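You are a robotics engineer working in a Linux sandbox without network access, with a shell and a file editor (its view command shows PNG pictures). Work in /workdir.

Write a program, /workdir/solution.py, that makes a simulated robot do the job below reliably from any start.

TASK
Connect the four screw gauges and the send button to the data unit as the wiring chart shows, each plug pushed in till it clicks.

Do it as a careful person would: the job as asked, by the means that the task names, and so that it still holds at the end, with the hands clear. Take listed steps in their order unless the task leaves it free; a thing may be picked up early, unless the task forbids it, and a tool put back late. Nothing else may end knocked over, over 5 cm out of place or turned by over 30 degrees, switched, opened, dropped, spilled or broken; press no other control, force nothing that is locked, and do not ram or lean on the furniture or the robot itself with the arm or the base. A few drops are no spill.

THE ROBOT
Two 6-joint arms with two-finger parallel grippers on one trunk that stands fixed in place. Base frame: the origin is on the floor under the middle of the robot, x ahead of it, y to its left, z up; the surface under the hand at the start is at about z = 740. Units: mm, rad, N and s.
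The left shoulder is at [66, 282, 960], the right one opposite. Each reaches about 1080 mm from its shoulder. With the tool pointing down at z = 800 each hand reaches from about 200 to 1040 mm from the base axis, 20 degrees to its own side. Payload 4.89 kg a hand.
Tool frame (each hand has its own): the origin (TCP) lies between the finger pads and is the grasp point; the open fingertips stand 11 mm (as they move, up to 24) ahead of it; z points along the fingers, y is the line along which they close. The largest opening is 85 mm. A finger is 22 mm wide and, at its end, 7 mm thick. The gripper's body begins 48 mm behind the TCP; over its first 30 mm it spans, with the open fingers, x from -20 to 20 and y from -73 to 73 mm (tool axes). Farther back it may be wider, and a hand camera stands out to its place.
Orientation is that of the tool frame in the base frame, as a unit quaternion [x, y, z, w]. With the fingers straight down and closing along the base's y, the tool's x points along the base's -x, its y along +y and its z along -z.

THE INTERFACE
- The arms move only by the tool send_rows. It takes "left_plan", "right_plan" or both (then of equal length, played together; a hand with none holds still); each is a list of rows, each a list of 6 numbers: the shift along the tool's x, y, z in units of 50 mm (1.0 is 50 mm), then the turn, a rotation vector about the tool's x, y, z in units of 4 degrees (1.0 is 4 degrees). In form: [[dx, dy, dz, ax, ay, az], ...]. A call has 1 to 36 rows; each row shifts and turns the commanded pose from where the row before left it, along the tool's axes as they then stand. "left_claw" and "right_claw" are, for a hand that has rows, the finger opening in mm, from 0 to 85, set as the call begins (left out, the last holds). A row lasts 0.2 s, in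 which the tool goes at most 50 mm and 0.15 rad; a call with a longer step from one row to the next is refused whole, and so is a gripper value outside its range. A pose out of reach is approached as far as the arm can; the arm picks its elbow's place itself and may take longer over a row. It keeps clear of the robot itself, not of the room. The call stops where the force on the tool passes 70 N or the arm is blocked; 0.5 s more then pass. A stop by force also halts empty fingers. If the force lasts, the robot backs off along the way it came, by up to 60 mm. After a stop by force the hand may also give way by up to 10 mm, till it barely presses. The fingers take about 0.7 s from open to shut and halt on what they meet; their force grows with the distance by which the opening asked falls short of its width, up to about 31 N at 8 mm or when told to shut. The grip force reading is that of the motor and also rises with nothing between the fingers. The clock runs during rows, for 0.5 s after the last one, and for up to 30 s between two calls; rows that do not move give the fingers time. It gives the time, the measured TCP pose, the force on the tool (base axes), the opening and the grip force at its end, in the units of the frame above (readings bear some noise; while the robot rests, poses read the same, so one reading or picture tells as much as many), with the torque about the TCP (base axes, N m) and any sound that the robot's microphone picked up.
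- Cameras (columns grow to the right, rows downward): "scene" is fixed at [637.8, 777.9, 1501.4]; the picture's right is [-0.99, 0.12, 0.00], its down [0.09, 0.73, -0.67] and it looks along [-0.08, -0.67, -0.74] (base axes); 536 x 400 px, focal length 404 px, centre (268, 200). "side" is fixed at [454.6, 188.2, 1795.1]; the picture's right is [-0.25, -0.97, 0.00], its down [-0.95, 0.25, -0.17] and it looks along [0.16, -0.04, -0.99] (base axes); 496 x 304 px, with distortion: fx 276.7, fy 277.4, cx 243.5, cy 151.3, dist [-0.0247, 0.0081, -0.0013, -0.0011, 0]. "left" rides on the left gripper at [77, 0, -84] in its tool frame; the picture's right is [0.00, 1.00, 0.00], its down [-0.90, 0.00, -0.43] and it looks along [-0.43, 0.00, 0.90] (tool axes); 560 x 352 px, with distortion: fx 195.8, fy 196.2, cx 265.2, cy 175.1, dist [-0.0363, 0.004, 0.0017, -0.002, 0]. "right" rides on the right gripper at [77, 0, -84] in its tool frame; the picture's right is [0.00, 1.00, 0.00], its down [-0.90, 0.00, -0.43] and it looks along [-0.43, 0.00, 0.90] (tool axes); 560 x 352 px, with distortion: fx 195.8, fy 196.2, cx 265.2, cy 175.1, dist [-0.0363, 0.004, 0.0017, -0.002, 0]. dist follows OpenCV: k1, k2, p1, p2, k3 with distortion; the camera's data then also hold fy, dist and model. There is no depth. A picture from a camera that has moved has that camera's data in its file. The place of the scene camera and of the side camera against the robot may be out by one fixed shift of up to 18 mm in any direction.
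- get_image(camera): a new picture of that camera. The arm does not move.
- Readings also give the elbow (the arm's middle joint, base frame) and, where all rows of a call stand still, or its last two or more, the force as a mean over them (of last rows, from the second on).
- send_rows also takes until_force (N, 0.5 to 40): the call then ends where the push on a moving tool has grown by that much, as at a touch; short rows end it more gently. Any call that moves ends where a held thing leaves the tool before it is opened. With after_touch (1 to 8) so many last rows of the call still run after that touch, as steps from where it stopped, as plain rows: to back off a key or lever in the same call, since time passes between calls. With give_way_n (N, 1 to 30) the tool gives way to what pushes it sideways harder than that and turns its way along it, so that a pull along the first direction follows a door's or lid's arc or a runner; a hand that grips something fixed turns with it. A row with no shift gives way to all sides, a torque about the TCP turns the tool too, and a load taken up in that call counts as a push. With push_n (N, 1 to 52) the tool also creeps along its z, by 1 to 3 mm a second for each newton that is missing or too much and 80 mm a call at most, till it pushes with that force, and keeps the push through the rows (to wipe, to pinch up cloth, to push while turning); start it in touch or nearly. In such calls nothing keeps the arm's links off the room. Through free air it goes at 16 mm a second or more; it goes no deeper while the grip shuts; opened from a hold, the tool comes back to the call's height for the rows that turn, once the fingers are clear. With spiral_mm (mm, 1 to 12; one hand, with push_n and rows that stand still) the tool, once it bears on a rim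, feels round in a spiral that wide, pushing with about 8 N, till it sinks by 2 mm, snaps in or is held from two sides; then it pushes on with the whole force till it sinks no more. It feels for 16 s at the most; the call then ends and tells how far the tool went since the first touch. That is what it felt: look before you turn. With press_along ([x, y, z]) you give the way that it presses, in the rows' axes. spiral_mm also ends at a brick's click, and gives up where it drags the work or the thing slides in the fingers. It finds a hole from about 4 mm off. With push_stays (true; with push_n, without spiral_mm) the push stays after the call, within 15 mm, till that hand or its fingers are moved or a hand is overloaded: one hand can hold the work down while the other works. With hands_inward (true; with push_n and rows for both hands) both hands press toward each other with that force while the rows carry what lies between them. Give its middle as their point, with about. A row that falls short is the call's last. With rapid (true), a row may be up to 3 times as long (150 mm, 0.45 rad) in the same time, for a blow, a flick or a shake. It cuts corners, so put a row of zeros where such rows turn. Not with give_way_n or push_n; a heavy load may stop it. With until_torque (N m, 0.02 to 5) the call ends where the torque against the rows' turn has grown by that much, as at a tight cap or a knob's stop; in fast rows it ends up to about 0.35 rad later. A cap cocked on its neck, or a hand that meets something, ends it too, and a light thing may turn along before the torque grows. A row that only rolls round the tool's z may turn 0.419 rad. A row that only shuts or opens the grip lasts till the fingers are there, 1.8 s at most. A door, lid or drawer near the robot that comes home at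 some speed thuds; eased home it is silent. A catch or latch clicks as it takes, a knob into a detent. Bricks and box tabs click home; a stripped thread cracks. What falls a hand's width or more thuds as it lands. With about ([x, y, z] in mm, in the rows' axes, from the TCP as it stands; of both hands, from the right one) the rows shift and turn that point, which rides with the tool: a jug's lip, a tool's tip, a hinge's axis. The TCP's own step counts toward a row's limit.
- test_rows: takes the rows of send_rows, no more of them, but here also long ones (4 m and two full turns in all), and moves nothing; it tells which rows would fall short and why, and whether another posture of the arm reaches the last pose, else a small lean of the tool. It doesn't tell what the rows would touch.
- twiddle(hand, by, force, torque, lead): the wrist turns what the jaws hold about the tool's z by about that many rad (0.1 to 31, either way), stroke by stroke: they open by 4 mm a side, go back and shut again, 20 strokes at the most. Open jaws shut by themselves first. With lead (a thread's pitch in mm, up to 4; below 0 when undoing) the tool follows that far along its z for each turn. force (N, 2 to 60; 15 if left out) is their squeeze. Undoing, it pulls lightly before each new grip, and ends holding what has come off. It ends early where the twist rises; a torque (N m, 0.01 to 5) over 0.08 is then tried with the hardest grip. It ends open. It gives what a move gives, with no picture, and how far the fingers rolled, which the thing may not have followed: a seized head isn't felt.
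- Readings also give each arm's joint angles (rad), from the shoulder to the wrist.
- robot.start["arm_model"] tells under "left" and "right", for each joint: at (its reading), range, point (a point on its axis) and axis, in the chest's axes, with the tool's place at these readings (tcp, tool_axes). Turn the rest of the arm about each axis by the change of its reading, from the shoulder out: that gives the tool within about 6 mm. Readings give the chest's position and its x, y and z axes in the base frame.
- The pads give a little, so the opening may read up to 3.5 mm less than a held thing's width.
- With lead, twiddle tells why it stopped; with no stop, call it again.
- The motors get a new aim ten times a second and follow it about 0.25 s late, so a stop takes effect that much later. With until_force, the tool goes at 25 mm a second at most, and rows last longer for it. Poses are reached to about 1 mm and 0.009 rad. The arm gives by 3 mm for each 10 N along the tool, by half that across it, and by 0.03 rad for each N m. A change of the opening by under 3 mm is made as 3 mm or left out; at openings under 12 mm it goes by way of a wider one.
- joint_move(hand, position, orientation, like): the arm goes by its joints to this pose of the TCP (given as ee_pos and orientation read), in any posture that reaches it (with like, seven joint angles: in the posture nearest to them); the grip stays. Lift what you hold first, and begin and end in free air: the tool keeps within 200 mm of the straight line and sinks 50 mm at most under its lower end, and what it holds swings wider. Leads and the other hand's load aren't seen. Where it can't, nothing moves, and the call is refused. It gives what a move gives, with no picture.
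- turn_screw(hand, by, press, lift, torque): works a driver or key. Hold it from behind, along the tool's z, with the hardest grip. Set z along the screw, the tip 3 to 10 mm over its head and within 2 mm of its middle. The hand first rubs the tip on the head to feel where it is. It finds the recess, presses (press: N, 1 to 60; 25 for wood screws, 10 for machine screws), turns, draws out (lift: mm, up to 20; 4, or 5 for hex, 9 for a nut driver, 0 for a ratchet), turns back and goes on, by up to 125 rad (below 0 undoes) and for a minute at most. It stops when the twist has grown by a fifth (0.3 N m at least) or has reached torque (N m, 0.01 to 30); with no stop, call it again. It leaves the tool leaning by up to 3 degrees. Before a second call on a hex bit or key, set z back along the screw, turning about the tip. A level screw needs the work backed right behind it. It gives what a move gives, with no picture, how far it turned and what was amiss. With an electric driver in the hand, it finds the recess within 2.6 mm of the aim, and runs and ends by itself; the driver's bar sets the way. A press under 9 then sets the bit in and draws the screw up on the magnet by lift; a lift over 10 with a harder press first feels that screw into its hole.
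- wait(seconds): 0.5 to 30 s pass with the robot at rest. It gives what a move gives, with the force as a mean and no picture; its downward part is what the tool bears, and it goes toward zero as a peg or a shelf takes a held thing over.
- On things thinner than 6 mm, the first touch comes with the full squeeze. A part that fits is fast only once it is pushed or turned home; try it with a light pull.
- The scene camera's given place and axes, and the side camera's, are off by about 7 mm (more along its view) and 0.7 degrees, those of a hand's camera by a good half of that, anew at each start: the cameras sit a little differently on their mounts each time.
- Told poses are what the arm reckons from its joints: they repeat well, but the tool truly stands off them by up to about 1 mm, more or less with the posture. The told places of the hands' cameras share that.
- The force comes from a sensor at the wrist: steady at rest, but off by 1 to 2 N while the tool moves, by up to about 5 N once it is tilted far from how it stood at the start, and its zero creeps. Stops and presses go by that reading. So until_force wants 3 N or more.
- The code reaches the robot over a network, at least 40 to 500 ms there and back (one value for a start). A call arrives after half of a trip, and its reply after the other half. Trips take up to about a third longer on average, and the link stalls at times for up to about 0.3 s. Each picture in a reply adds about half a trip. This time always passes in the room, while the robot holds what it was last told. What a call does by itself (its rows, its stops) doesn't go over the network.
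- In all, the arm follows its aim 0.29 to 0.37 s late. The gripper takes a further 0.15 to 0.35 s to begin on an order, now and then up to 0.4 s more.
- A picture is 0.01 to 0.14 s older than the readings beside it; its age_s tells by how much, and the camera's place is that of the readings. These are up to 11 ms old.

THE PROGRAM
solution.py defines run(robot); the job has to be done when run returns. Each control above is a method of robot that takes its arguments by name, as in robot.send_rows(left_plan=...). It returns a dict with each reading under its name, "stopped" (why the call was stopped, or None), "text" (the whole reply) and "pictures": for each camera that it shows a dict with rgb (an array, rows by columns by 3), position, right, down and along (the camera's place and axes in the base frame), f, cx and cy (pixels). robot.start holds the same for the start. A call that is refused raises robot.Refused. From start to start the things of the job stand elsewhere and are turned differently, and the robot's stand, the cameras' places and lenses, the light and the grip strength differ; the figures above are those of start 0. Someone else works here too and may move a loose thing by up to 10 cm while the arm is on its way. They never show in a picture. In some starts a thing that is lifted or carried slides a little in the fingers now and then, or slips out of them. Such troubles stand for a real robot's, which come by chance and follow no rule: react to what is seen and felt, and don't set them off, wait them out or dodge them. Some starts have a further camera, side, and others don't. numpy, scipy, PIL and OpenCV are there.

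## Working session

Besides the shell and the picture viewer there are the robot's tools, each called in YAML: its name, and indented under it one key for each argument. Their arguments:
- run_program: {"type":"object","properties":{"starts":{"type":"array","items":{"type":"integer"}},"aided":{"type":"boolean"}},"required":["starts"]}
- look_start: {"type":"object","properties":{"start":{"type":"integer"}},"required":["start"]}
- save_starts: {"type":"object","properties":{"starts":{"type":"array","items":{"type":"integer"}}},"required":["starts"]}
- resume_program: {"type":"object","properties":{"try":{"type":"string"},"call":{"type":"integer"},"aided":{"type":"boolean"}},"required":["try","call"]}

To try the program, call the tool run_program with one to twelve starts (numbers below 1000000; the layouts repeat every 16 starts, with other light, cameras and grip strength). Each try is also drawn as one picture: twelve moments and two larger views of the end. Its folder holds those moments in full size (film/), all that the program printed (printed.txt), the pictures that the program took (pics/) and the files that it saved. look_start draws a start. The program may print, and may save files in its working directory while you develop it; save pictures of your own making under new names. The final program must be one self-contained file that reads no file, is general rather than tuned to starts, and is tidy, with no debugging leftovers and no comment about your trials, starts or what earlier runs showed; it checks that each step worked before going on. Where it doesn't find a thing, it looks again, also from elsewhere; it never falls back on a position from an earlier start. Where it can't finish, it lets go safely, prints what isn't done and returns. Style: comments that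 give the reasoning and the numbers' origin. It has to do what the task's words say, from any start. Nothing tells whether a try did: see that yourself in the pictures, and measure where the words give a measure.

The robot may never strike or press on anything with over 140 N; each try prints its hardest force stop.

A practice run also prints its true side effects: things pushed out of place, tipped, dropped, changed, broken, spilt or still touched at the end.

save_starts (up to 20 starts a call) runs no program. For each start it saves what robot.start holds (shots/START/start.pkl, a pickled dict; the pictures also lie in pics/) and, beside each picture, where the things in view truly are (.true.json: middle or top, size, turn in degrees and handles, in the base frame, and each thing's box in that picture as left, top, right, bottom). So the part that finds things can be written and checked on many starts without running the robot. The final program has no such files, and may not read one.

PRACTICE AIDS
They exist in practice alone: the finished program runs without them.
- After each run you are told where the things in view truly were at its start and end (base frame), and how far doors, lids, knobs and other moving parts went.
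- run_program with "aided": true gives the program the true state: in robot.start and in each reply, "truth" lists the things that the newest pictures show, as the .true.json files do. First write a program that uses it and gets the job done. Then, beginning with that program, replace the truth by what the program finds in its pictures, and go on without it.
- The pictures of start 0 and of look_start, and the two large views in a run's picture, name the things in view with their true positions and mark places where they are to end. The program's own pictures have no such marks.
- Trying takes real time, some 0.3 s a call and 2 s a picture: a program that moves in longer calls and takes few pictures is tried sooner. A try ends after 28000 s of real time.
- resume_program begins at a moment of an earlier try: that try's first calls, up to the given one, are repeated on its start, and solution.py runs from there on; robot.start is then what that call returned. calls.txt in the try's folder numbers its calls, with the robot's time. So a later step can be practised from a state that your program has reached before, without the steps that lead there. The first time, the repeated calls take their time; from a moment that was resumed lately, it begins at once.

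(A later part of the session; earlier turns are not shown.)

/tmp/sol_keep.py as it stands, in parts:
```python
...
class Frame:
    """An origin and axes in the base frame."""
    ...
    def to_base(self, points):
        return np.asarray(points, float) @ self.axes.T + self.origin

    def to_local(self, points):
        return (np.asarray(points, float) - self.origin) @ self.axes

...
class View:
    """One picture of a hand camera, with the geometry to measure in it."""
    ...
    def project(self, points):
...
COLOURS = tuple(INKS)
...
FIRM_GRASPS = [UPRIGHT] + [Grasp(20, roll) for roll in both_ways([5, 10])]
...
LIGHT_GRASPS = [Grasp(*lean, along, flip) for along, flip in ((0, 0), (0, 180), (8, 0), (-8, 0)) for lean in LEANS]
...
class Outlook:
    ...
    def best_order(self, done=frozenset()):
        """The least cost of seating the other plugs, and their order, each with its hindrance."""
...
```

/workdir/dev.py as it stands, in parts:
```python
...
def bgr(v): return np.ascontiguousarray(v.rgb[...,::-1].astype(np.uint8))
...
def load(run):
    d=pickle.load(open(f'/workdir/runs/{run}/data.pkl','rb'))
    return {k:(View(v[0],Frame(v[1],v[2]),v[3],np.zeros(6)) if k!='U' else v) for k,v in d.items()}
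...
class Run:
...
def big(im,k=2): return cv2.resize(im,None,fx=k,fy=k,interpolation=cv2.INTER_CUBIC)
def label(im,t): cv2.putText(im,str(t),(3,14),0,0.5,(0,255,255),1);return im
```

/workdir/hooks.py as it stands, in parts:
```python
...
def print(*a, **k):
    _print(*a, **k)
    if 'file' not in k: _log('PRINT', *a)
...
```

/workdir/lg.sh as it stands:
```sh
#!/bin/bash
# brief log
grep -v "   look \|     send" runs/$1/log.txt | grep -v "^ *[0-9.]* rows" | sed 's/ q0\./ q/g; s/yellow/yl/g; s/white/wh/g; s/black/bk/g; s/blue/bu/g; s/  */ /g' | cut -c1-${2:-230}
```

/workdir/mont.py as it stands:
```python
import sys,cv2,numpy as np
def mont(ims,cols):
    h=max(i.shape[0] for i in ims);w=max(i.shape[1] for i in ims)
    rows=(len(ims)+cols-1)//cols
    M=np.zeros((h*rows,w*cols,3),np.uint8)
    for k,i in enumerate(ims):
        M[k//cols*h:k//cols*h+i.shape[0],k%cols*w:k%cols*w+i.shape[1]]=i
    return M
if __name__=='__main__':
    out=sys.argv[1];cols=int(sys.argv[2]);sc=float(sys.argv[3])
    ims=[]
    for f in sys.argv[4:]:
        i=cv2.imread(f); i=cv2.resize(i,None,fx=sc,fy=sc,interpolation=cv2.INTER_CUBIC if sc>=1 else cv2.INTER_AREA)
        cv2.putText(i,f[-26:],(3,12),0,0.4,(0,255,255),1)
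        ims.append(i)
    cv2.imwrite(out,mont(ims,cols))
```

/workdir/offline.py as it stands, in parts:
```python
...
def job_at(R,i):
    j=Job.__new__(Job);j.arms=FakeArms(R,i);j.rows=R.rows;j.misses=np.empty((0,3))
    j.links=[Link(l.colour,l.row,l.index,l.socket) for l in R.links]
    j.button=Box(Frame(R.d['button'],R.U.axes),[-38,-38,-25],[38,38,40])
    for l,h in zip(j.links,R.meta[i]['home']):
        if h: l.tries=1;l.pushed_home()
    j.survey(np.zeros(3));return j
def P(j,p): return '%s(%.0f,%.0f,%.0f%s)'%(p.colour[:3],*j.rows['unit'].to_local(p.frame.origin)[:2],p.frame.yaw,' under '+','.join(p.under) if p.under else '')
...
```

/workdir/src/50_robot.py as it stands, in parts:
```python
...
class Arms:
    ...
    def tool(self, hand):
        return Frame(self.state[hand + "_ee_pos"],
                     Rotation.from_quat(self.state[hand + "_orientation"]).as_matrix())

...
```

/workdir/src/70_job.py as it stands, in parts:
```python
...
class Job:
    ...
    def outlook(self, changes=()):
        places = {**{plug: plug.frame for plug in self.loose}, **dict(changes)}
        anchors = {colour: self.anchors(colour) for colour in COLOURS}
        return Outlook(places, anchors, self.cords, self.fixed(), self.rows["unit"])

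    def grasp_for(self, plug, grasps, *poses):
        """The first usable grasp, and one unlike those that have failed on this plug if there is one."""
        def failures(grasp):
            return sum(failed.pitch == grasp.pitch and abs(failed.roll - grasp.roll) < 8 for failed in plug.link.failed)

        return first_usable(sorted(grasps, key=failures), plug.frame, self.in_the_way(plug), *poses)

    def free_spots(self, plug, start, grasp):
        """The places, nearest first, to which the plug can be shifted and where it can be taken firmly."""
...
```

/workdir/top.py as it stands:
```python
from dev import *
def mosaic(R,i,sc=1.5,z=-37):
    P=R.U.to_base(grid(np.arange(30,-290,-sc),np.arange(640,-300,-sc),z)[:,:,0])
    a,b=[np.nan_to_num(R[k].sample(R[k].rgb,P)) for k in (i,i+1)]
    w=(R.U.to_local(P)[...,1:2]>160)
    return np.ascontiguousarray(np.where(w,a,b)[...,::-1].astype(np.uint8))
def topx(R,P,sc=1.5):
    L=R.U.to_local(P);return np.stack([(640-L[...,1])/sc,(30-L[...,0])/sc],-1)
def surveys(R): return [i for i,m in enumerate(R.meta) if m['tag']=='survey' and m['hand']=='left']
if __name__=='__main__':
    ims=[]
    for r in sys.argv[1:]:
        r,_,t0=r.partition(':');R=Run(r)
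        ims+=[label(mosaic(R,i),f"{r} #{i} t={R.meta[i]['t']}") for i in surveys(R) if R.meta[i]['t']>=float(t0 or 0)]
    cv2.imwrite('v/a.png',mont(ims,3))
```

View /workdir/v/a.png

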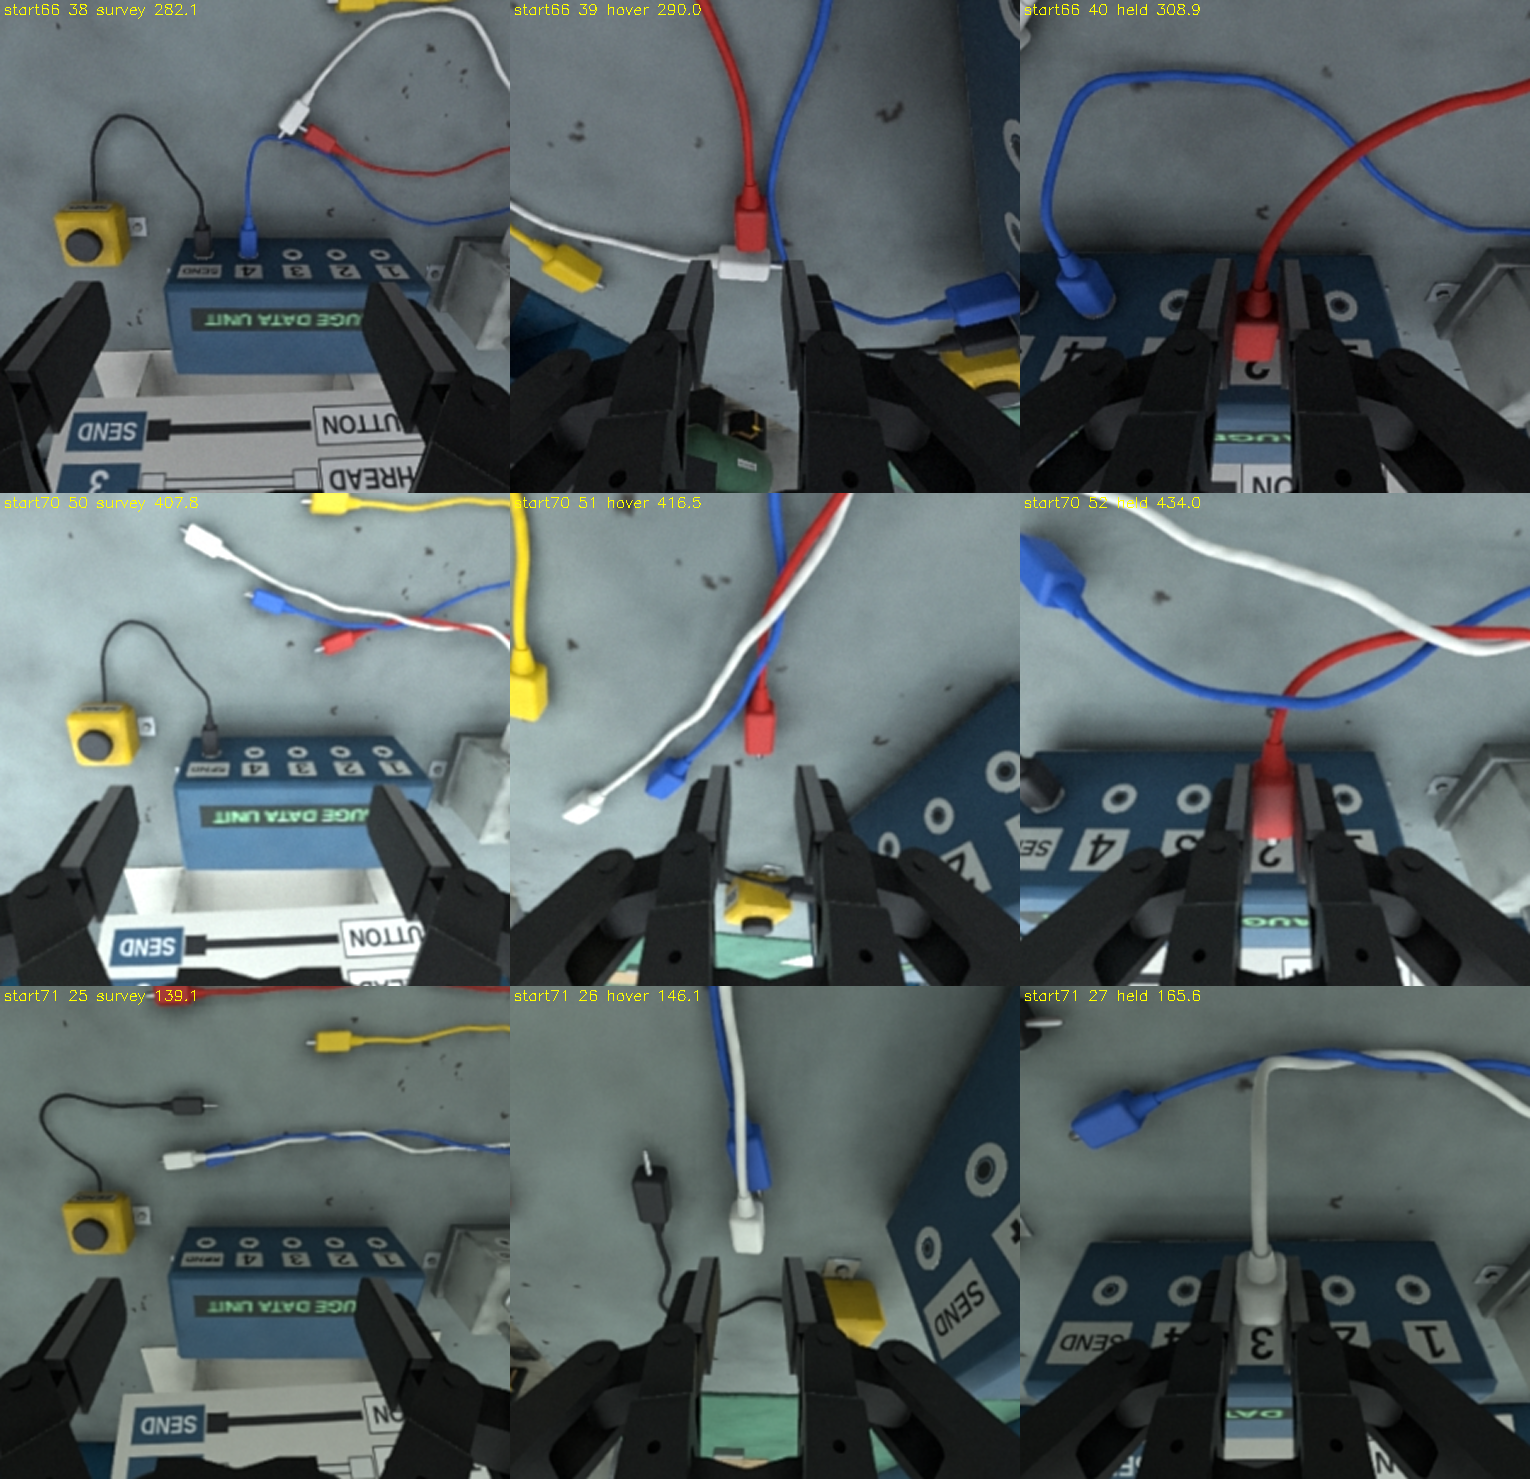

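```bash
cd /workdir && ./lg.sh 026_start86 190 | grep -v "close \|held" | sed 's/ q[0-9]*//g; s/||.*//' | cut -c1-190 | head -150
```

```text
 39.9 SURVEY yl(-223,21,-92) yl(-213,410,89) bu(-32,-10,-90) bk(-91,-105,94) red(-50,52,-97) wh(-102,-19,-92) bu(-102,511,88) red(-61,558,89) wh(-37,380,89
 39.9 order 10.5 redg:0.0 blau:0.0 whig:3.0 blug:0.0 bluu:3.0 redu:3.0 whiu:1.0 yelg:0.0 yelu:0.0
 39.9 SHIFT wh(-37,380,89) (0, -17, 0, 0) to [-81.8 379.6]
 95.1 SURVEY yl(-223,21,-92) yl(-213,410,89) bu(-32,-10,-90) wh(-102,-21,-93) red(-50,51,-96) bk(-91,-105,93) bu(-102,511,88) red(-60,559,88) wh(-80,383,95
 95.1 order 7.6 redg:0.0 blau:0.0 whig:0.0 blug:0.0 bluu:3.0 redu:3.0 whiu:1.0 yelg:0.0 yelu:0.0
 95.1 SHIFT bu(-32,-10,-90) (0, 21, 0, 0) to [-152.5 -9.7]
 139.0 SURVEY yl(-223,21,-92) yl(-213,410,89) bu(-153,-11,-95) red(-130,56,-91) bk(-91,-106,93) wh(-110,-21,-81) bu(-102,512,88) wh(-79,386,89) red(-76,556,92
 139.0 order 1.6 blau:0.0 redg:0.0 redu:0.5 whiu:0.0 whig:0.3 blug:0.0 bluu:0.0 yelg:0.0 yelu:0.0
 139.0 CONNECT bk(-91,-106,93) unit 4 (20, 0.0, -3.0, 0.0)
 175.8 SURVEY yl(-223,21,-92) yl(-213,410,89) bu(-153,-11,-95) red(-130,56,-91) wh(-110,-21,-81) bu(-102,512,88) wh(-78,385,88) red(-76,556,92) 
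 175.8 order 1.9 redg:0.2 redu:0.8 whiu:0.0 whig:0.3 blug:0.0 bluu:0.0 yelg:0.0 yelu:0.0
 175.8 SHIFT red(-130,56,-91) (20, 0.0, -3.0, 0.0) to [-99.7 80.8]
 220.2 SURVEY yl(-223,21,-92) yl(-213,410,89) bu(-130,17,-106) wh(-110,-20,-85) bu(-103,544,87) red(-79,566,114) red(-95,83,-86) wh(-79,386,87) 
 220.2 order 5.7 whiu:3.1 bluu:0.6 whig:0.3 blug:0.0 redg:0.6 redu:0.6 yelg:0.0 yelu:0.0
 220.2 SHIFT wh(-110,-20,-85) (20, -10, -3.0, 0.0) to [-170. 4.5]
 272.9 SURVEY yl(-223,21,-92) yl(-213,410,89) bu(-192,41,-124) red(-101,84,-76) wh(-168,4,-86) bu(-103,544,87) red(-79,566,115) wh(-79,388,89) 
 272.9 order 2.7 whiu:0.1 bluu:0.3 whig:0.2 blug:0.0 redg:0.6 redu:0.5 yelg:0.0 yelu:0.3
 272.9 CONNECT wh(-168,4,-86) unit 2 (20, 0.0, -3.0, 0.0)
 310.7 SURVEY yl(-223,21,-93) yl(-213,410,89) bu(-103,544,87) bu(-208,68,-116) red(-79,566,114) wh(-75,347,77) red(-102,82,-79 under wh) 
 310.7 order 2.7 bluu:0.4 whig:0.4 blug:0.0 redg:0.6 redu:0.7 yelg:0.0 yelu:0.1
 310.7 CONNECT bu(-208,68,-116) unit 3 (20, 0.0, -3.0, 0.0)
 331.1 PRINT Trying again, as the bu plug is not where it was seen.
 335.1 SURVEY yl(-223,21,-93) yl(-213,410,89) bu(-103,544,87) red(-79,566,115) wh(-75,346,75) red(-102,82,-79 under wh) bu(-211,54,-146 under yl) 
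 335.1 order 3.4 yelu:0.1 bluu:0.3 whig:0.4 blug:0.0 redg:0.6 redu:1.4 yelg:0.0
 335.1 SHIFT red(-102,82,-79 under wh) (20, 0.0, -3.0, 0.0) to [-207.2 157.4]
 376.2 SURVEY yl(-229,19,-83) yl(-213,406,88) bu(-220,55,-84) bu(-103,554,80) red(-210,149,-105) red(-79,568,120) wh(-139,285,-106 under bu) 
 376.2 order 8.6 redu:0.8 blug:0.3 whig:0.3 redg:3.0 bluu:3.2 yelu:0.3 yelg:0.1
 376.2 SHIFT bu(-220,55,-84) (20, -10, -3.0, 0.0) to [-205.1 79.6]
 415.8 SURVEY yl(-231,18,-86) yl(-213,406,88) bu(-103,555,80) red(-79,569,123) red(-211,148,-104) wh(-139,282,36) bu(-204,68,-76) 
 415.8 order 5.0 whig:0.8 bluu:0.2 blug:0.0 redu:0.3 redg:3.0 yelg:0.0 yelu:0.0
 415.8 CONNECT wh(-139,282,36) gauges 3 (20, 0.0, -3.0, 0.0)
 467.9 SURVEY yl(-231,18,-85) yl(-213,407,88) bu(-192,63,-145) bu(-87,470,117) red(-75,559,105) red(-132,181,-177 under wh) 
 467.9 order 5.5 redg:0.0 redu:4.3 blug:0.5 bluu:0.3 yelu:0.0 yelg:0.0
 467.9 PUSH AGAIN wh plug into socket 4 from the left of the gauges 1.5404168403616336
 483.3 PRINT Trying again, as the fingers did not get round the wh plug.
 485.3 SURVEY yl(-231,18,-85) yl(-213,406,88) bu(-191,63,-142) bu(-87,469,117) red(-78,565,112) red(-138,179,-177 under wh) 
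 485.3 order 6.1 redg:0.3 redu:4.3 blug:0.5 bluu:0.4 yelg:0.2 yelu:0.0
 485.3 PUSH AGAIN wh plug into socket 4 from the left of the gauges 2.995254263357489
 510.6 SURVEY yl(-231,18,-86) yl(-213,407,88) bu(-191,63,-141) red(-146,179,-172) bu(-85,468,119) red(-71,558,110) 
 510.6 order 5.0 redg:0.2 redu:3.5 blug:0.5 bluu:0.4 yelu:0.0 yelg:0.0
 510.6 CONNECT red(-71,558,110) gauges 0 (20, -10, -3.0, 0.0)
 554.1 SURVEY yl(-231,18,-85) yl(-213,407,88) bu(-191,62,-142) red(-147,178,-175) bu(-88,469,103) 
 554.1 order 4.2 blug:0.0 redu:3.6 bluu:0.3 yelu:0.0 yelg:0.0
 554.1 CONNECT bu(-88,469,103) gauges 1 (20, 0.0, -3.0, 0.0)
 600.0 SURVEY yl(-231,18,-85) yl(-213,406,88) bu(-192,62,-144) red(-148,177,166) 
 600.0 order 1.1 redu:0.6 bluu:0.3 yelu:0.0 yelg:0.0
 600.0 CONNECT red(-148,177,166) unit 1 (20, 0.0, -3.0, 0.0)
 614.9 PRINT Trying again, as the fingers met something on top of the red plug.
 620.2 SURVEY yl(-231,18,-85) yl(-213,406,88) bu(-193,61,-149) red(-149,176,163 under wh) 
 620.2 order 1.7 redu:1.3 bluu:0.2 yelu:0.0 yelg:0.0
 620.2 CONNECT red(-149,176,163 under wh) unit 1 (20, 10, -3.0, 0.0)
 635.7 PRINT Trying again, as the fingers met something on top of the red plug.
 640.9 SURVEY yl(-232,18,-85) yl(-213,406,88) bu(-194,62,-150) red(-150,175,162 under wh) 
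 640.9 order 1.8 redu:1.3 bluu:0.2 yelu:0.0 yelg:0.1
 640.9 PUSH AGAIN wh plug into socket 3 from the left of the unit 1.7442104892054298
 664.8 SURVEY yl(-231,18,-85) yl(-213,406,88) bu(-193,61,-153) red(-150,175,163 under wh) 
 664.8 order 1.8 redu:1.3 bluu:0.2 yelu:0.1 yelg:0.0
 664.8 CONNECT bu(-193,61,-153) unit 3 (20, 0.0, -3.0, 0.0)
 707.8 SURVEY yl(-231,18,-85) yl(-213,407,88) red(-157,170,144) 
 707.8 order 0.7 redu:0.6 yelu:0.0 yelg:0.0
 707.8 CONNECT yl(-231,18,-85) unit 0 (20, 0.0, -3.0, 0.0)
 747.7 SURVEY yl(-210,379,101) red(-157,170,145 under yl) 
 747.7 order 1.8 redu:1.6 yelg:0.1
 747.7 CONNECT yl(-210,379,101) gauges 2 (20, 0.0, -3.0, 0.0)
 787.2 SURVEY red(-156,169,144 under yl) 
 787.2 order 1.6 redu:1.6
 787.2 SHIFT red(-156,169,144 under yl) (20, -10, -3.0, 0.0) to [-156.4 243.6]
 802.1 PRINT Trying again, as the fingers met something on top of the red plug.
 806.9 SURVEY red(-157,173,149 under yl) 
 806.9 order 1.6 redu:1.6
 806.9 CONNECT red(-157,173,149 under yl) unit 1 (20, 0.0, -3.0, 0.0)
 821.6 PRINT Trying again, as the fingers met something on top of the red plug.
 826.4 SURVEY red(-157,174,151 under yl) 
 826.4 order 1.6 redu:1.6
 826.4 PULL red [-57.9 149.3] 13 [-60. 0.1 0. ]
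 846.0 SURVEY red(-167,173,156) 
 846.0 order 0.7 redu:0.7
 846.0 CONNECT red(-167,173,156) unit 1 (20, 0.0, -3.0, 0.0)
 885.8 SURVEY yl(-69,222,89) 
 885.8 order 0.8 yelg:0.8
 885.8 SHIFT yl(-69,222,89) (20, -10, -3.0, 0.0) to [-113.9 171.8]
 895.8 PRINT Trying again, as the yl plug is not where it was seen.
 899.2 SURVEY yl(-69,222,89) 
 899.2 order 1.0 yelg:1.0
 899.2 CONNECT yl(-69,222,89) gauges 2 (20, -10, -3.0, 0.0)
 914.3 PRINT Trying again, as the fingers met something on top of the yl plug.
 917.7 SURVEY yl(-40,56,-93 under red) 
 917.7 order 7.6 yelg:7.6
 917.7 PRINT Trying again, as no plug shows that can be taken.
 921.9 SURVEY yl(-65,233,65) 
 921.9 order 3.9 yelg:3.9
 921.9 SHIFT yl(-65,233,65) (0, -21, 0, 0) to [-109.8 232.8]
 935.9 PRINT Trying again, as the fingers met something on top of the yl plug.
 939.1 SURVEY yl(-62,232,70 under wh) 
 939.1 order 4.6 yelg:4.6
 939.1 SHIFT yl(-62,232,70 under wh) (0, 24, 0, 180) to [-107. 181.8]
 955.1 PRINT Trying again, as the fingers met something on top of the yl plug.
 959.0 SURVEY yl(-60,233,64 under wh) 
 959.0 order 4.6 yelg:4.6
 959.0 PUSH AGAIN wh plug into socket 4 from the left of the gauges 3.601151577727194
 982.0 SURVEY yl(-60,228,75) 
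 982.0 order 3.6 yelg:3.6
 982.0 SHIFT yl(-60,228,75) (30, -10, 0, 0) to [-120. 178.1]
 996.8 PRINT Trying again, as the fingers met something on top of the yl plug.
1000.4 SURVEY yl(-59,228,74) 
1000.4 order 3.8 yelg:3.8
1000.4 PUSH AGAIN wh plug into socket 4 from the left of the gauges 2.956120184388185
1023.5 SURVEY yl(-60,228,74) 
1023.5 order 3.8 yelg:3.8
1023.5 PUSH AGAIN bu plug into socket 2 from the left of the gauges 1.5427768836123115
1047.0 SURVEY yl(-60,228,74) 
1047.0 order 3.7 yelg:3.7
1047.0 PRINT Trying again, as no plug shows that can be taken.
1050.4 SURVEY yl(-60,232,61) 
1050.4 order 1.1 yelg:1.1
1050.4 CONNECT yl(-60,232,61) gauges 2 (20, -10, -3.0, 0.0)
1061.9 PRINT Trying again, as the fingers met something on top of the yl plug.
1064.8 SURVEY yl(-61,232,67 under wh) 
1064.8 order 4.6 yelg:4.6
1064.8 PRINT Trying again, as no plug shows that can be taken.
1067.9 SURVEY yl(-62,232,61) 
1067.9 order 1.1 yelg:1.1
1067.9 CONNECT yl(-62,232,61) gauges 2 (20, -10, -3.0, 0.0)
1079.5 PRINT Trying again, as the fingers met something on top of the yl plug.
1082.5 SURVEY yl(-62,233,64 under wh) 
1082.5 order 4.6 yelg:4.6
1082.5 PRINT Trying again, as no plug shows that can be taken.
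1086.3 SURVEY yl(-62,232,62) 
1086.3 order 3.8 yelg:3.8
1086.3 PRINT Trying again, as no plug shows that can be taken.
1089.5 SURVEY yl(-60,231,75) 
1089.5 order 3.6 yelg:3.6
1089.5 PRINT Trying again, as no plug shows that can be taken.
1092.5 SURVEY yl(-288,-73,91) 
1092.5 order 0.0 yelg:0.0
1092.5 CONNECT yl(-288,-73,91) gauges 2 (20, 0.0, -3.0, 0.0)
1102.2 PRINT Trying again, as the yl plug is not where it was seen.
1105.9 SURVEY yl(-61,233,67 under wh) 
1105.9 order 4.5 yelg:4.5
1105.9 PRINT Trying again, as no plug shows that can be taken.
1109.0 SURVEY yl(-62,233,61) 
1109.0 order 3.8 yelg:3.8
1109.0 PRINT Trying again, as no plug shows that can be taken.
1112.3 SURVEY yl(-60,231,76) 
1112.3 order 3.5 yelg:3.5
1112.3 PRINT Trying again, as no plug shows that can be taken.
1115.4 SURVEY yl(-288,513,-91) 
1115.4 order 0.0 yelg:0.0
1115.4 CONNECT yl(-288,513,-91) gauges 2 (20, 0.0, -3.0, 0.0)
1124.9 PRINT Trying again, as the yl plug is not where it was seen.
```

```bash
cd /workdir && python3 - <<'E'
from top import *
R=Run('026_start86');S=surveys(R)
ims=[label(mosaic(R,i,1.3),f"#{i} t={R.meta[i]['t']}") for i in S[:12]]
cv2.imwrite('v/a.png',mont(ims,2))
E
```

```text
(no output)
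```

View /workdir/v/a.png

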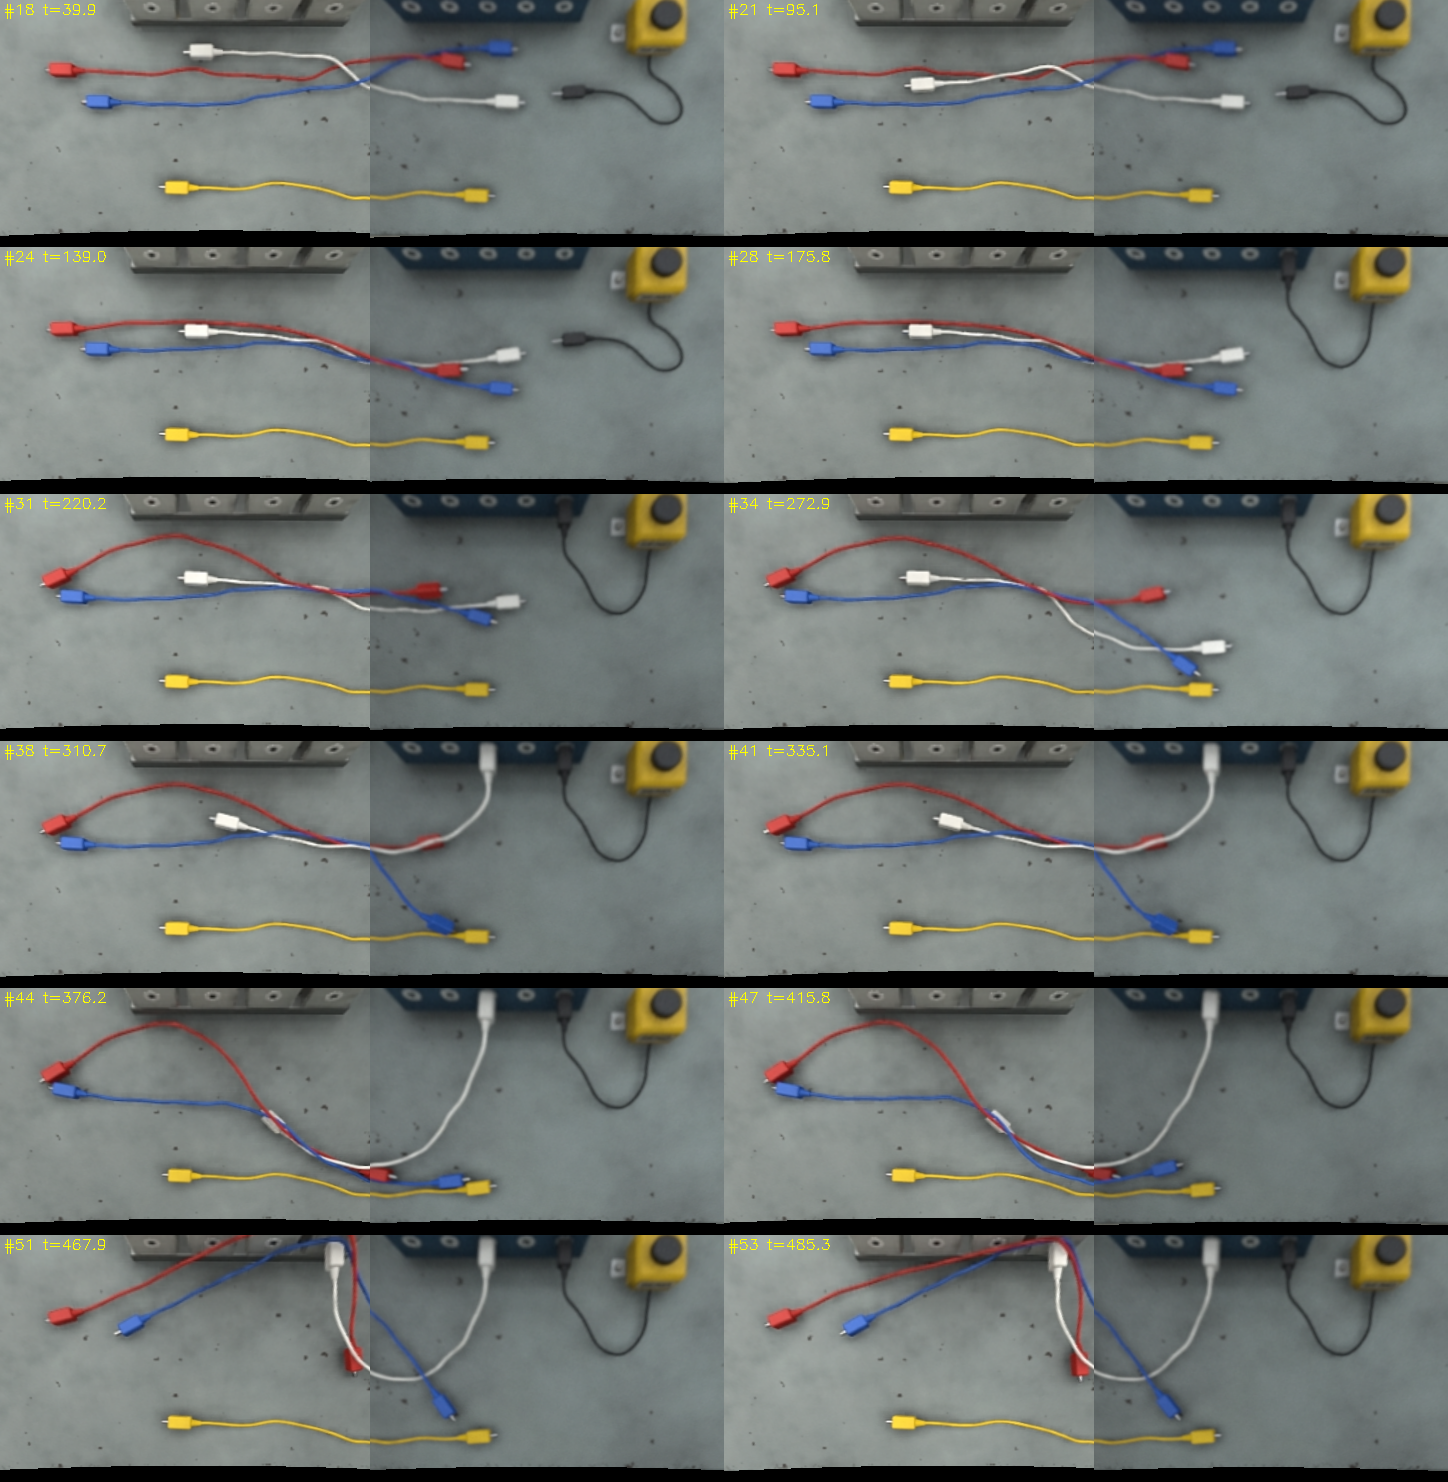

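```bash
cd /workdir && for r in runs/02[1-6]*; do n=$(basename $r); s=${n##*start}; echo "$n L$((s%16)) shifts $(grep -c ' SHIFT' $r/log.txt) under $(grep -E ' (SHIFT|CONNECT).*under' -c $r/log.txt) again $(grep -c 'PUSH AGAIN' $r/log.txt) | $(grep PRINT $r/log.txt | sed 's/.*as //; s/the fingers//; s/All plugs.*/OK/; s/ plug//; s/the //g' | sort | uniq -c | tr -s ' \n' ' ' | cut -c1-330)"; done
```

```text
021_start49 L1 shifts 2 under 0 again 0 |  1 480.3 PRINT OK 
021_start50 L2 shifts 2 under 0 again 2 |  1 485.1 PRINT OK 1 gauges were not found. 
021_start51 L3 shifts 0 under 0 again 3 |  1 427.5 PRINT OK 
021_start52 L4 shifts 0 under 0 again 3 |  1 552.5 PRINT OK 
021_start54 L6 shifts 4 under 0 again 3 |  1 907.7 PRINT OK 2 did not close on blue alone. 1 met something on top of white. 1 blue did not click. 
021_start56 L8 shifts 0 under 0 again 2 |  1 402.4 PRINT OK 
021_start58 L10 shifts 0 under 0 again 1 |  1 352.9 PRINT OK 
021_start59 L11 shifts 0 under 0 again 0 |  1 338.4 PRINT OK 
021_start61 L13 shifts 1 under 0 again 0 |  1 389.1 PRINT OK 
021_start62 L14 shifts 0 under 0 again 2 |  1 460.9 PRINT OK 
022_start54 L6 shifts  under  again  | 
023_start54 L6 shifts  under  again  | 
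024_start54 L6 shifts  under  again  | 
025_start64 L0 shifts 1 under 0 again 0 |  1 565.0 PRINT OK 
025_start75 L11 shifts 0 under 0 again 0 |  1 486.0 PRINT OK 
026_start66 L2 shifts 3 under 0 again 1 |  1 873.2 PRINT OK 2 did not close on red alone. 4 no shows that can be taken. 2 red did not click. 1 seen. 
026_start68 L4 shifts 0 under 0 again 0 |  1 373.7 PRINT OK 
026_start69 L5 shifts 3 under 0 again 1 |  1 653.6 PRINT OK 
026_start70 L6 shifts 5 under 0 again 0 |  1 713.5 PRINT OK 1 did not close on white alone. 1 red did not click. 
026_start71 L7 shifts 2 under 0 again 0 |  1 616.1 PRINT OK 1 white did not click. 
026_start73 L9 shifts 2 under 0 again 0 |  1 464.4 PRINT OK 
026_start76 L12 shifts 1 under 0 again 2 |  1 488.2 PRINT OK 
026_start79 L15 shifts 3 under 1 again 2 |  1 642.1 PRINT OK 
026_start85 L5 shifts 2 under 0 again 0 |  1 478.5 PRINT OK 
026_start86 L6 shifts 11 under 5 again 6 |  1 did not close on red cord alone. 1 did not get round white. 4 met something on top of red. 6 met something on top of yellow. 1 1124.9 PRINT Not done: yellow into socket 3 from left of gauges 9 no shows that can be taken. 4 seen. 1 too many steps went wrong. grep: runs/022_start54/log.txt: No such file or directory
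grep: runs/022_start54/log.txt: No such file or directory
grep: runs/022_start54/log.txt: No such file or directory
grep: runs/022_start54/log.txt: No such file or directory
grep: runs/023_start54/log.txt: No such file or directory
grep: runs/023_start54/log.txt: No such file or directory
grep: runs/023_start54/log.txt: No such file or directory
grep: runs/023_start54/log.txt: No such file or directory
grep: runs/024_start54/log.txt: No such file or directory
grep: runs/024_start54/log.txt: No such file or directory
grep: runs/024_start54/log.txt: No such file or directory
grep: runs/024_start54/log.txt: No such file or directory
```

```bash
cd /workdir && python3 - <<'E'
import glob,re,numpy as np
n=0
for f in sorted(glob.glob('runs/0[12][0-9]*/log.txt')):
    if '025' in f: continue
    L=open(f).read().split('\n');col=None;close=''
    for i,l in enumerate(L):
        if ' CONNECT' in l: col=l.split()[2]
        if '   close' in l: close=l[l.find('err'):]
        m=re.search(r'held err \[(.*)\] tilt (\d+)',l)
        if m:
            n+=1;e=np.array(m[1].split(),float);t=int(m[2])
            if abs(e[0])>6.5 or abs(e[2])>2.5 or abs(t-90)>5:
                print(f[5:18],L[i-1].split()[2],col,e,t,'| close',close)
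print(n)
E
```

```text
014_start1/lo 34 white(-91,361,88 [-1.4 -1.2 -1.5] 84 | close err [-1.4  0.6  0.3] tilt 90
014_start2/lo 70 yellow(-219,44,-87 [-0.8 -0.8  3. ] 96 | close err [0.7 0.1 1.1] tilt 90
016_start32/l 24 white(-68,-122,-91 [ 0.3  1.  -2.3] 80 | close err [-0.2 -1.1 -2.7] tilt 80
016_start44/l 28 white(-74,416,93 [ 3.9 -0.2 -2.5] 81 | close err [-1.3  3.3 -2.1] tilt 81
021_start50/l 25 black(-123,-116,100 [-8.  -0.5  1. ] 90 | close err [ 1.6 -8.8  0.3] tilt 90
021_start54/l 80 blue(-64,-62,-15 [ 0.5 -0.5 -2.8] 92 | close err [ 1.4  2.1 -2.7] tilt 90
021_start56/l 21 white(-102,410,76 [1.9 0.8 1.8] 96 | close err [0.9 3.3 0.7] tilt 90
021_start56/l 43 black(-112,-128,83 [-6.9  0.8  0.1] 89 | close err [-0.9 -6.9  0.7] tilt 90
026_start66/l 40 red(-106,24,-119 [-18.9   1.2  -2.2] 91 | close err [-0.3  0.4  0.3] tilt 90
026_start66/l 84 red(-108,71,-111 [ 7.6  0.  -5.6] 108 | close err [-3.9 -6.3 -7.7] tilt 115
026_start69/l 58 white(-160,-97,-88 [ 2.  -0.   2.4] 96 | close err [ 0.3 -1.2  0.1] tilt 90
026_start70/l 52 red(-104,38,-69 [-0.6  0.2 -4.6] 106 | close err [ 2.1 -0.7 -0.8] tilt 95
026_start70/l 56 red(-35,36,-16 [ 0.8  0.3 -1.3] 99 | close err [ 2.1  0.2 -1.8] tilt 98
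026_start70/l 60 blue(-106,-80,-106 [-0.4  0.  -1.2] 83 | close err [ 1.5 -0.1 -1.8] tilt 82
026_start71/l 27 white(-76,-116,-85 [ 9.7 -0.6 -9. ] 84 | close err [ 1.7 -9.9 -8.7] tilt 83
026_start71/l 35 white(-53,-3,2 [ 3.  -0.6 -2.4] 79 | close err [ 3.   0.3 -3.7] tilt 82
026_start76/l 24 white(-69,413,85 [ 2.3 -0.6 -3.2] 79 | close err [ 0.3  2.5 -3. ] tilt 79
355
```

```bash
cd /workdir && cat > t_held.py <<'E'
from dev import *
import os
D=[]
if not os.path.exists('held.pkl'):
    for f in sorted(glob.glob('runs/0[12][0-9]*/views.pkl')):
        r=f.split('/')[1]
        if int(r[:3])<14: continue
        try: R=Run(r)
        except Exception as e: print(r,e);continue
        for i,m in enumerate(R.meta):
            if m['tag']=='held' and m['truth']:
                t=m['truth'];t=t['things'] if isinstance(t,dict) else t
                t=[x for x in t if 'plug' in x['name']]
                if not t: continue
                t=min(t,key=lambda x:np.linalg.norm(x['centre']-m['origin']))
                if np.linalg.norm(t['centre']-m['origin'])<40: D.append((r,i,m,R.d['mount'][m['hand']],(R.U.origin,R.U.axes),t))
    pickle.dump(D,open('held.pkl','wb'))
D=pickle.load(open('held.pkl','rb'))
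def view(d):
    m=d[2];p=dict(m['pic']);p['rgb']=cv2.imdecode(p['rgb'],1)
    return View(p,Frame(m['origin'],m['axes']),m['opening'],d[3])
if __name__=='__main__':
    print(len(D),D[0][5])
    ims=[]
    for c in COLOURS:
        ds=[d for d in D if d[5]['name'].startswith(c)]
        for d in ds[::max(1,len(ds)//8)][:8]:
            v=view(d);u=np.round(v.project(v.tool.to_base([0,0,16]))).astype(int)
            ims.append(big(bgr(v)[u[1]-55:u[1]+35,u[0]-32:u[0]+32],3))
    cv2.imwrite('v/a.png',mont(ims,8))
E
python3 t_held.py
```

```text
373 {'name': 'blue plug', 'centre': [655.0, 359.0, 816.0], 'size': [16.0, 16.0, 52.0], 'yaw': 8.0, 'tilt': 90, 'foot_top_z': [808.0, 824.0]}
```

View /workdir/v/a.png

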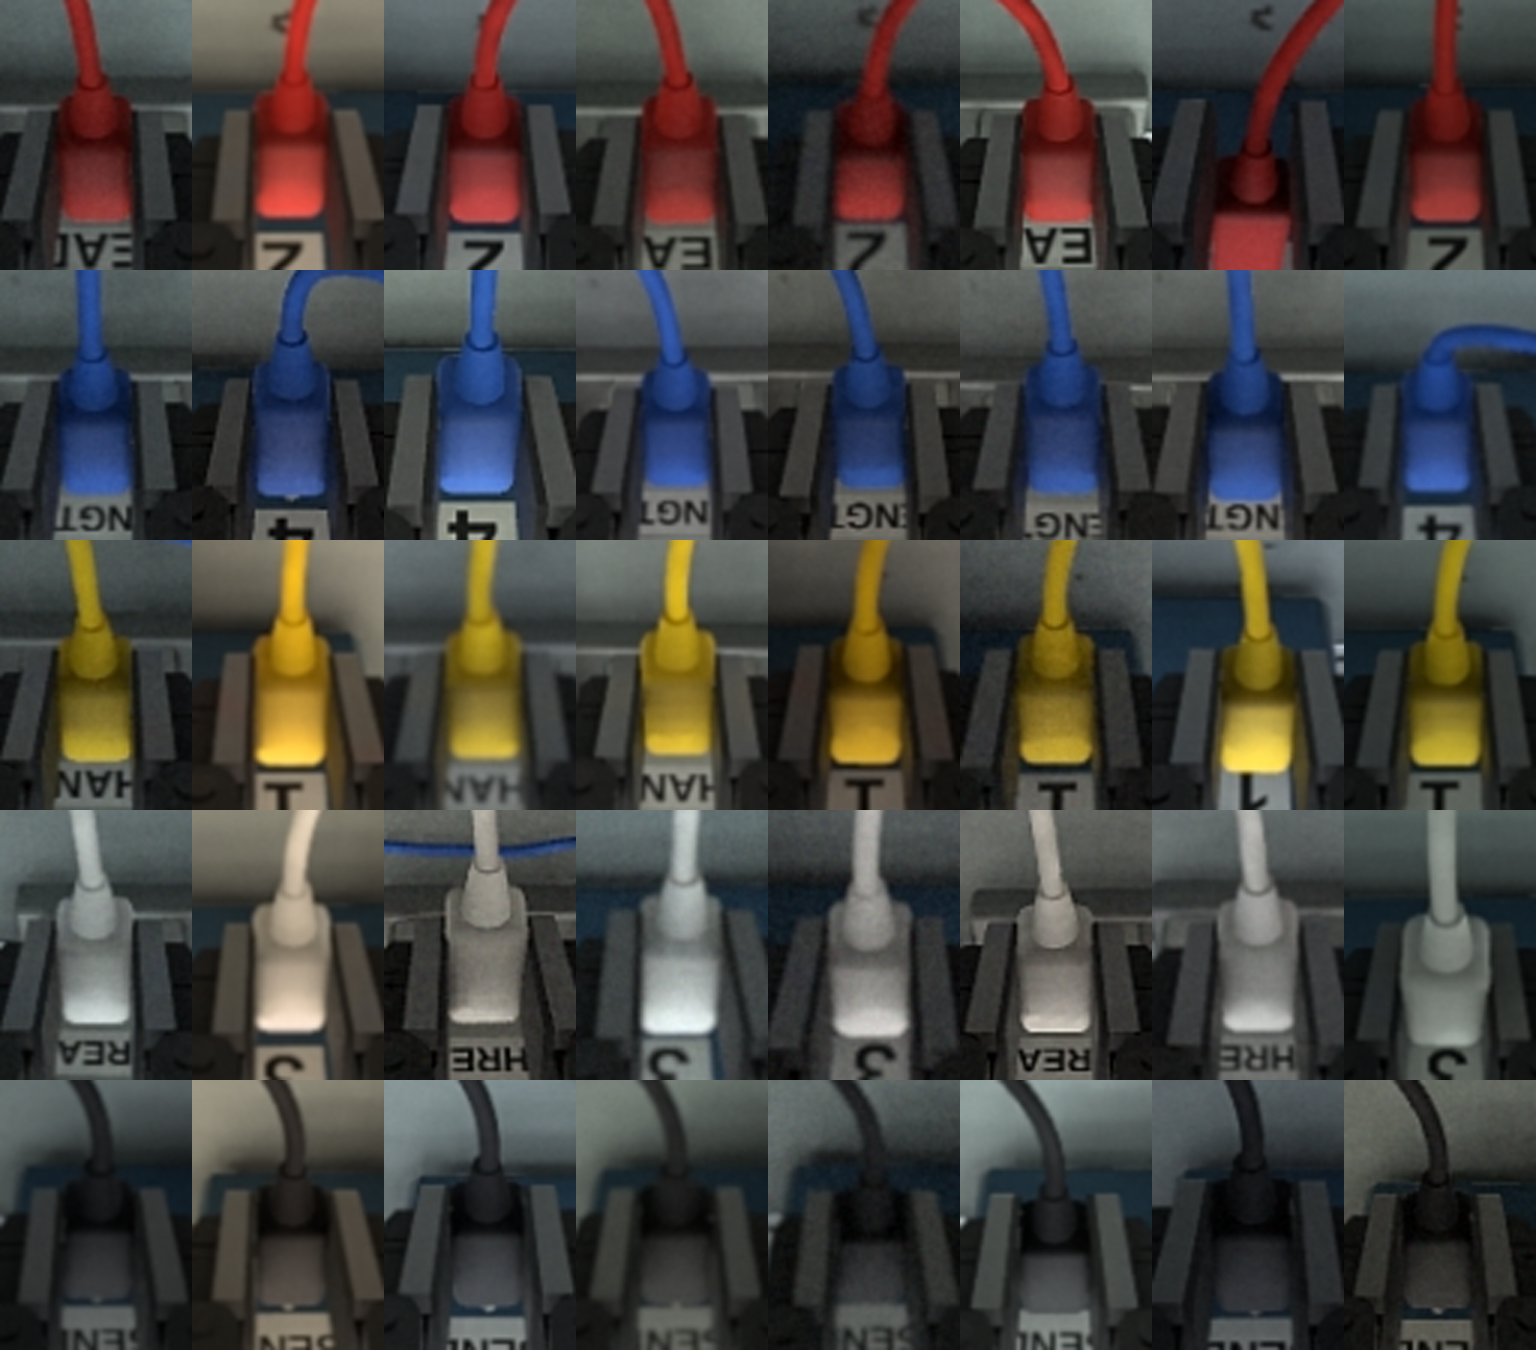

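```bash
cd /workdir && python3 - <<'E'
from offline import *
R=Run('026_start66');S=surveys(R)
ims=[label(mosaic(R,i,1.3),f"#{i} t={R.meta[i]['t']}") for i in S if R.meta[i]['t'] in (282.1,366.8,446.3,575.4,620.6,661.6,697.1,837.0)]
cv2.imwrite('v/a.png',mont(ims,2))
for i in S:
    if R.meta[i]['t'] in (366.8,575.4):
        j=job_at(R,i);c,o=j.outlook().best_order();print(c,[(P(j,p),round(h,1)) for p,h in o])
        p=[p for p in j.loose if p.colour=='red'][0]
        g=j.grasp_for(p,FIRM_GRASPS+LIGHT_GRASPS);print(g)
        if g:
            sp=list(j.free_spots(p,p.frame,g));print(len(sp),[(R.U.to_local(s.origin)[:2].round(),round(s.yaw),round(j.outlook({p:s}).best_order()[0],1)) for s in sp][:20])
E
```

```text
7.23714051948131 [('red(-82,41,180)', np.float64(3.7)), ('whi(-119,-60,-60)', np.float64(0.2)), ('blu(-65,366,112)', np.float64(3.0)), ('yel(-220,44,-87)', np.float64(0.2)), ('yel(-244,431,94)', np.float64(0.0))]
Grasp(pitch=0, roll=0, along=0, flip=0)
0 []
3.550331214356987 [('red(-83,51,-150)', np.float64(3.6))]
Grasp(pitch=0, roll=0, along=0, flip=0)
0 []
```

View /workdir/v/a.png

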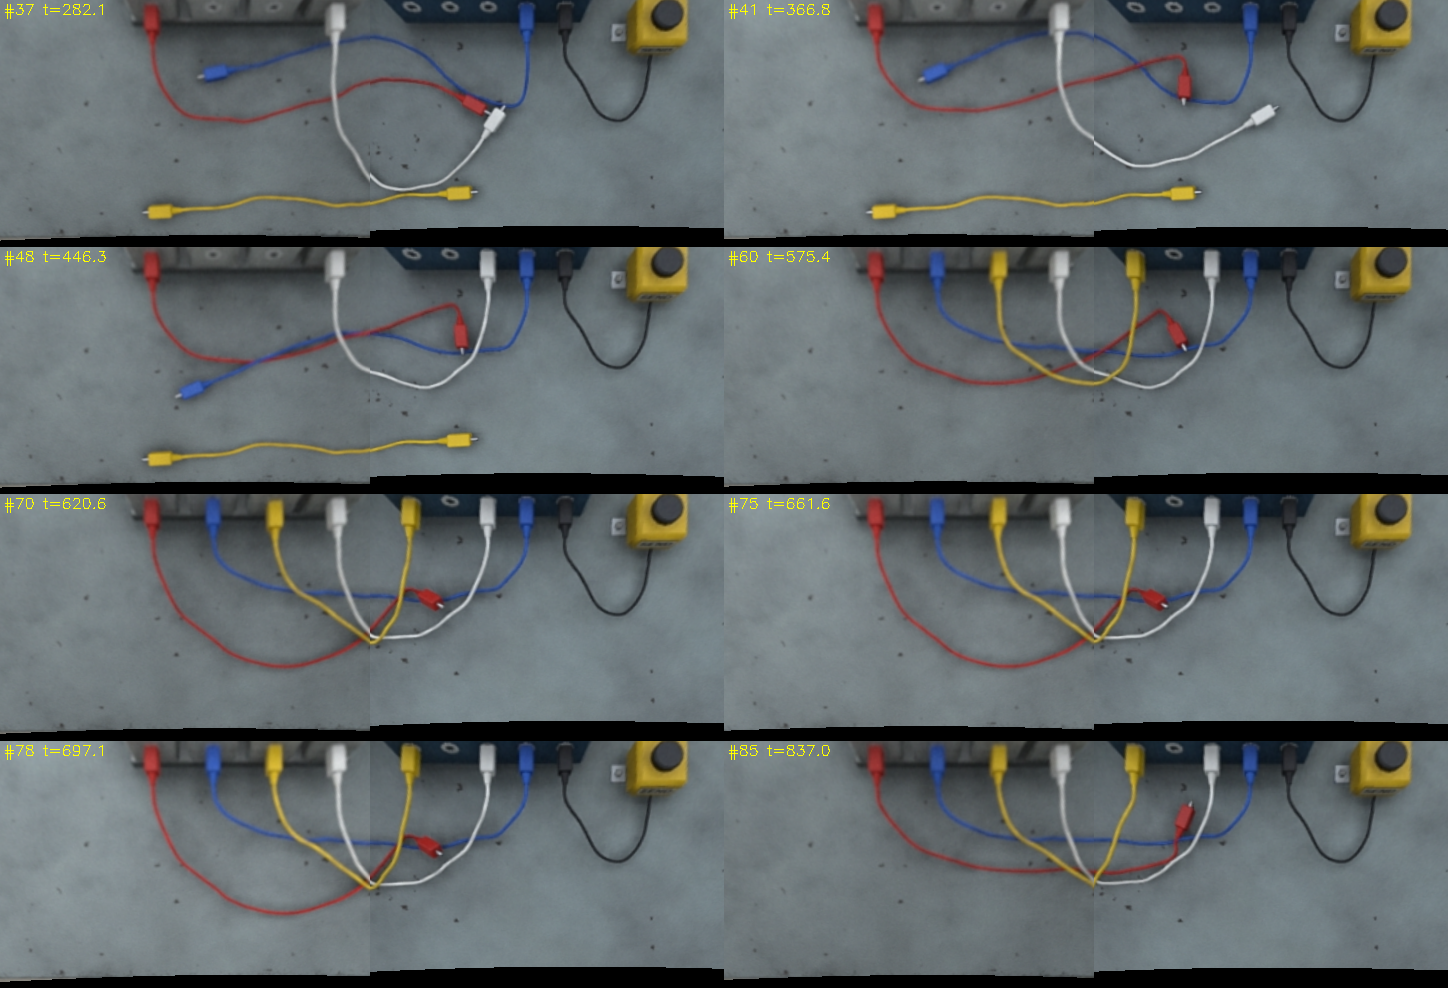

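```bash
cd /workdir && grep -E "look .* hover" runs/026_start86/log.txt | awk '{printf "%s:%s ",$1,$3}'; grep -B1 -A3 -E "(SHIFT|CONNECT).*under" runs/026_start79/log.txt | cut -c1-200; python3 - <<'E'
from top import *
R=Run('026_start86')
I=[i for i,m in enumerate(R.meta) if m['tag']=='hover' and 340<m['t']<1000]
ims=[label(big(bgr(R[i])[70:250,175:355],2),f"{i} {R.meta[i]['t']}") for i in I]
cv2.imwrite('v/a.png',mont(ims,5))
E
```

```text
73.9:20 115.2:23 146.4:26 197.2:30 242.5:33 278.7:36 327.1:40 350.2:43 387.1:46 436.3:49 517.0:57 560.1:61 607.2:65 628.1:68 672.5:73 713.0:77 753.5:81 794.3:85 814.0:88 852.4:93 891.8:97 906.5:100 927.8:105 947.0:108 988.6:113 1054.4:122 1071.9:127 1098.1:136 1120.8:145  462.3    order 1.7 redu:1.5 yelg:0.1
 462.3 SHIFT red(-74,16,-98 q0.83 under white) (20, 0.0, -3.0, 0.0) to [-133.8   16.3]
 469.9    look 56 right hover
 469.9    close red(-74,16,-99 q0.92 under white) err [ 0.5  1.2 -0.1] tilt 90
 472.0      send right 2 {} [688.5 129.6 789.7] F [-1.1  0.4  0.6] w 25.6 g 0.1   
```

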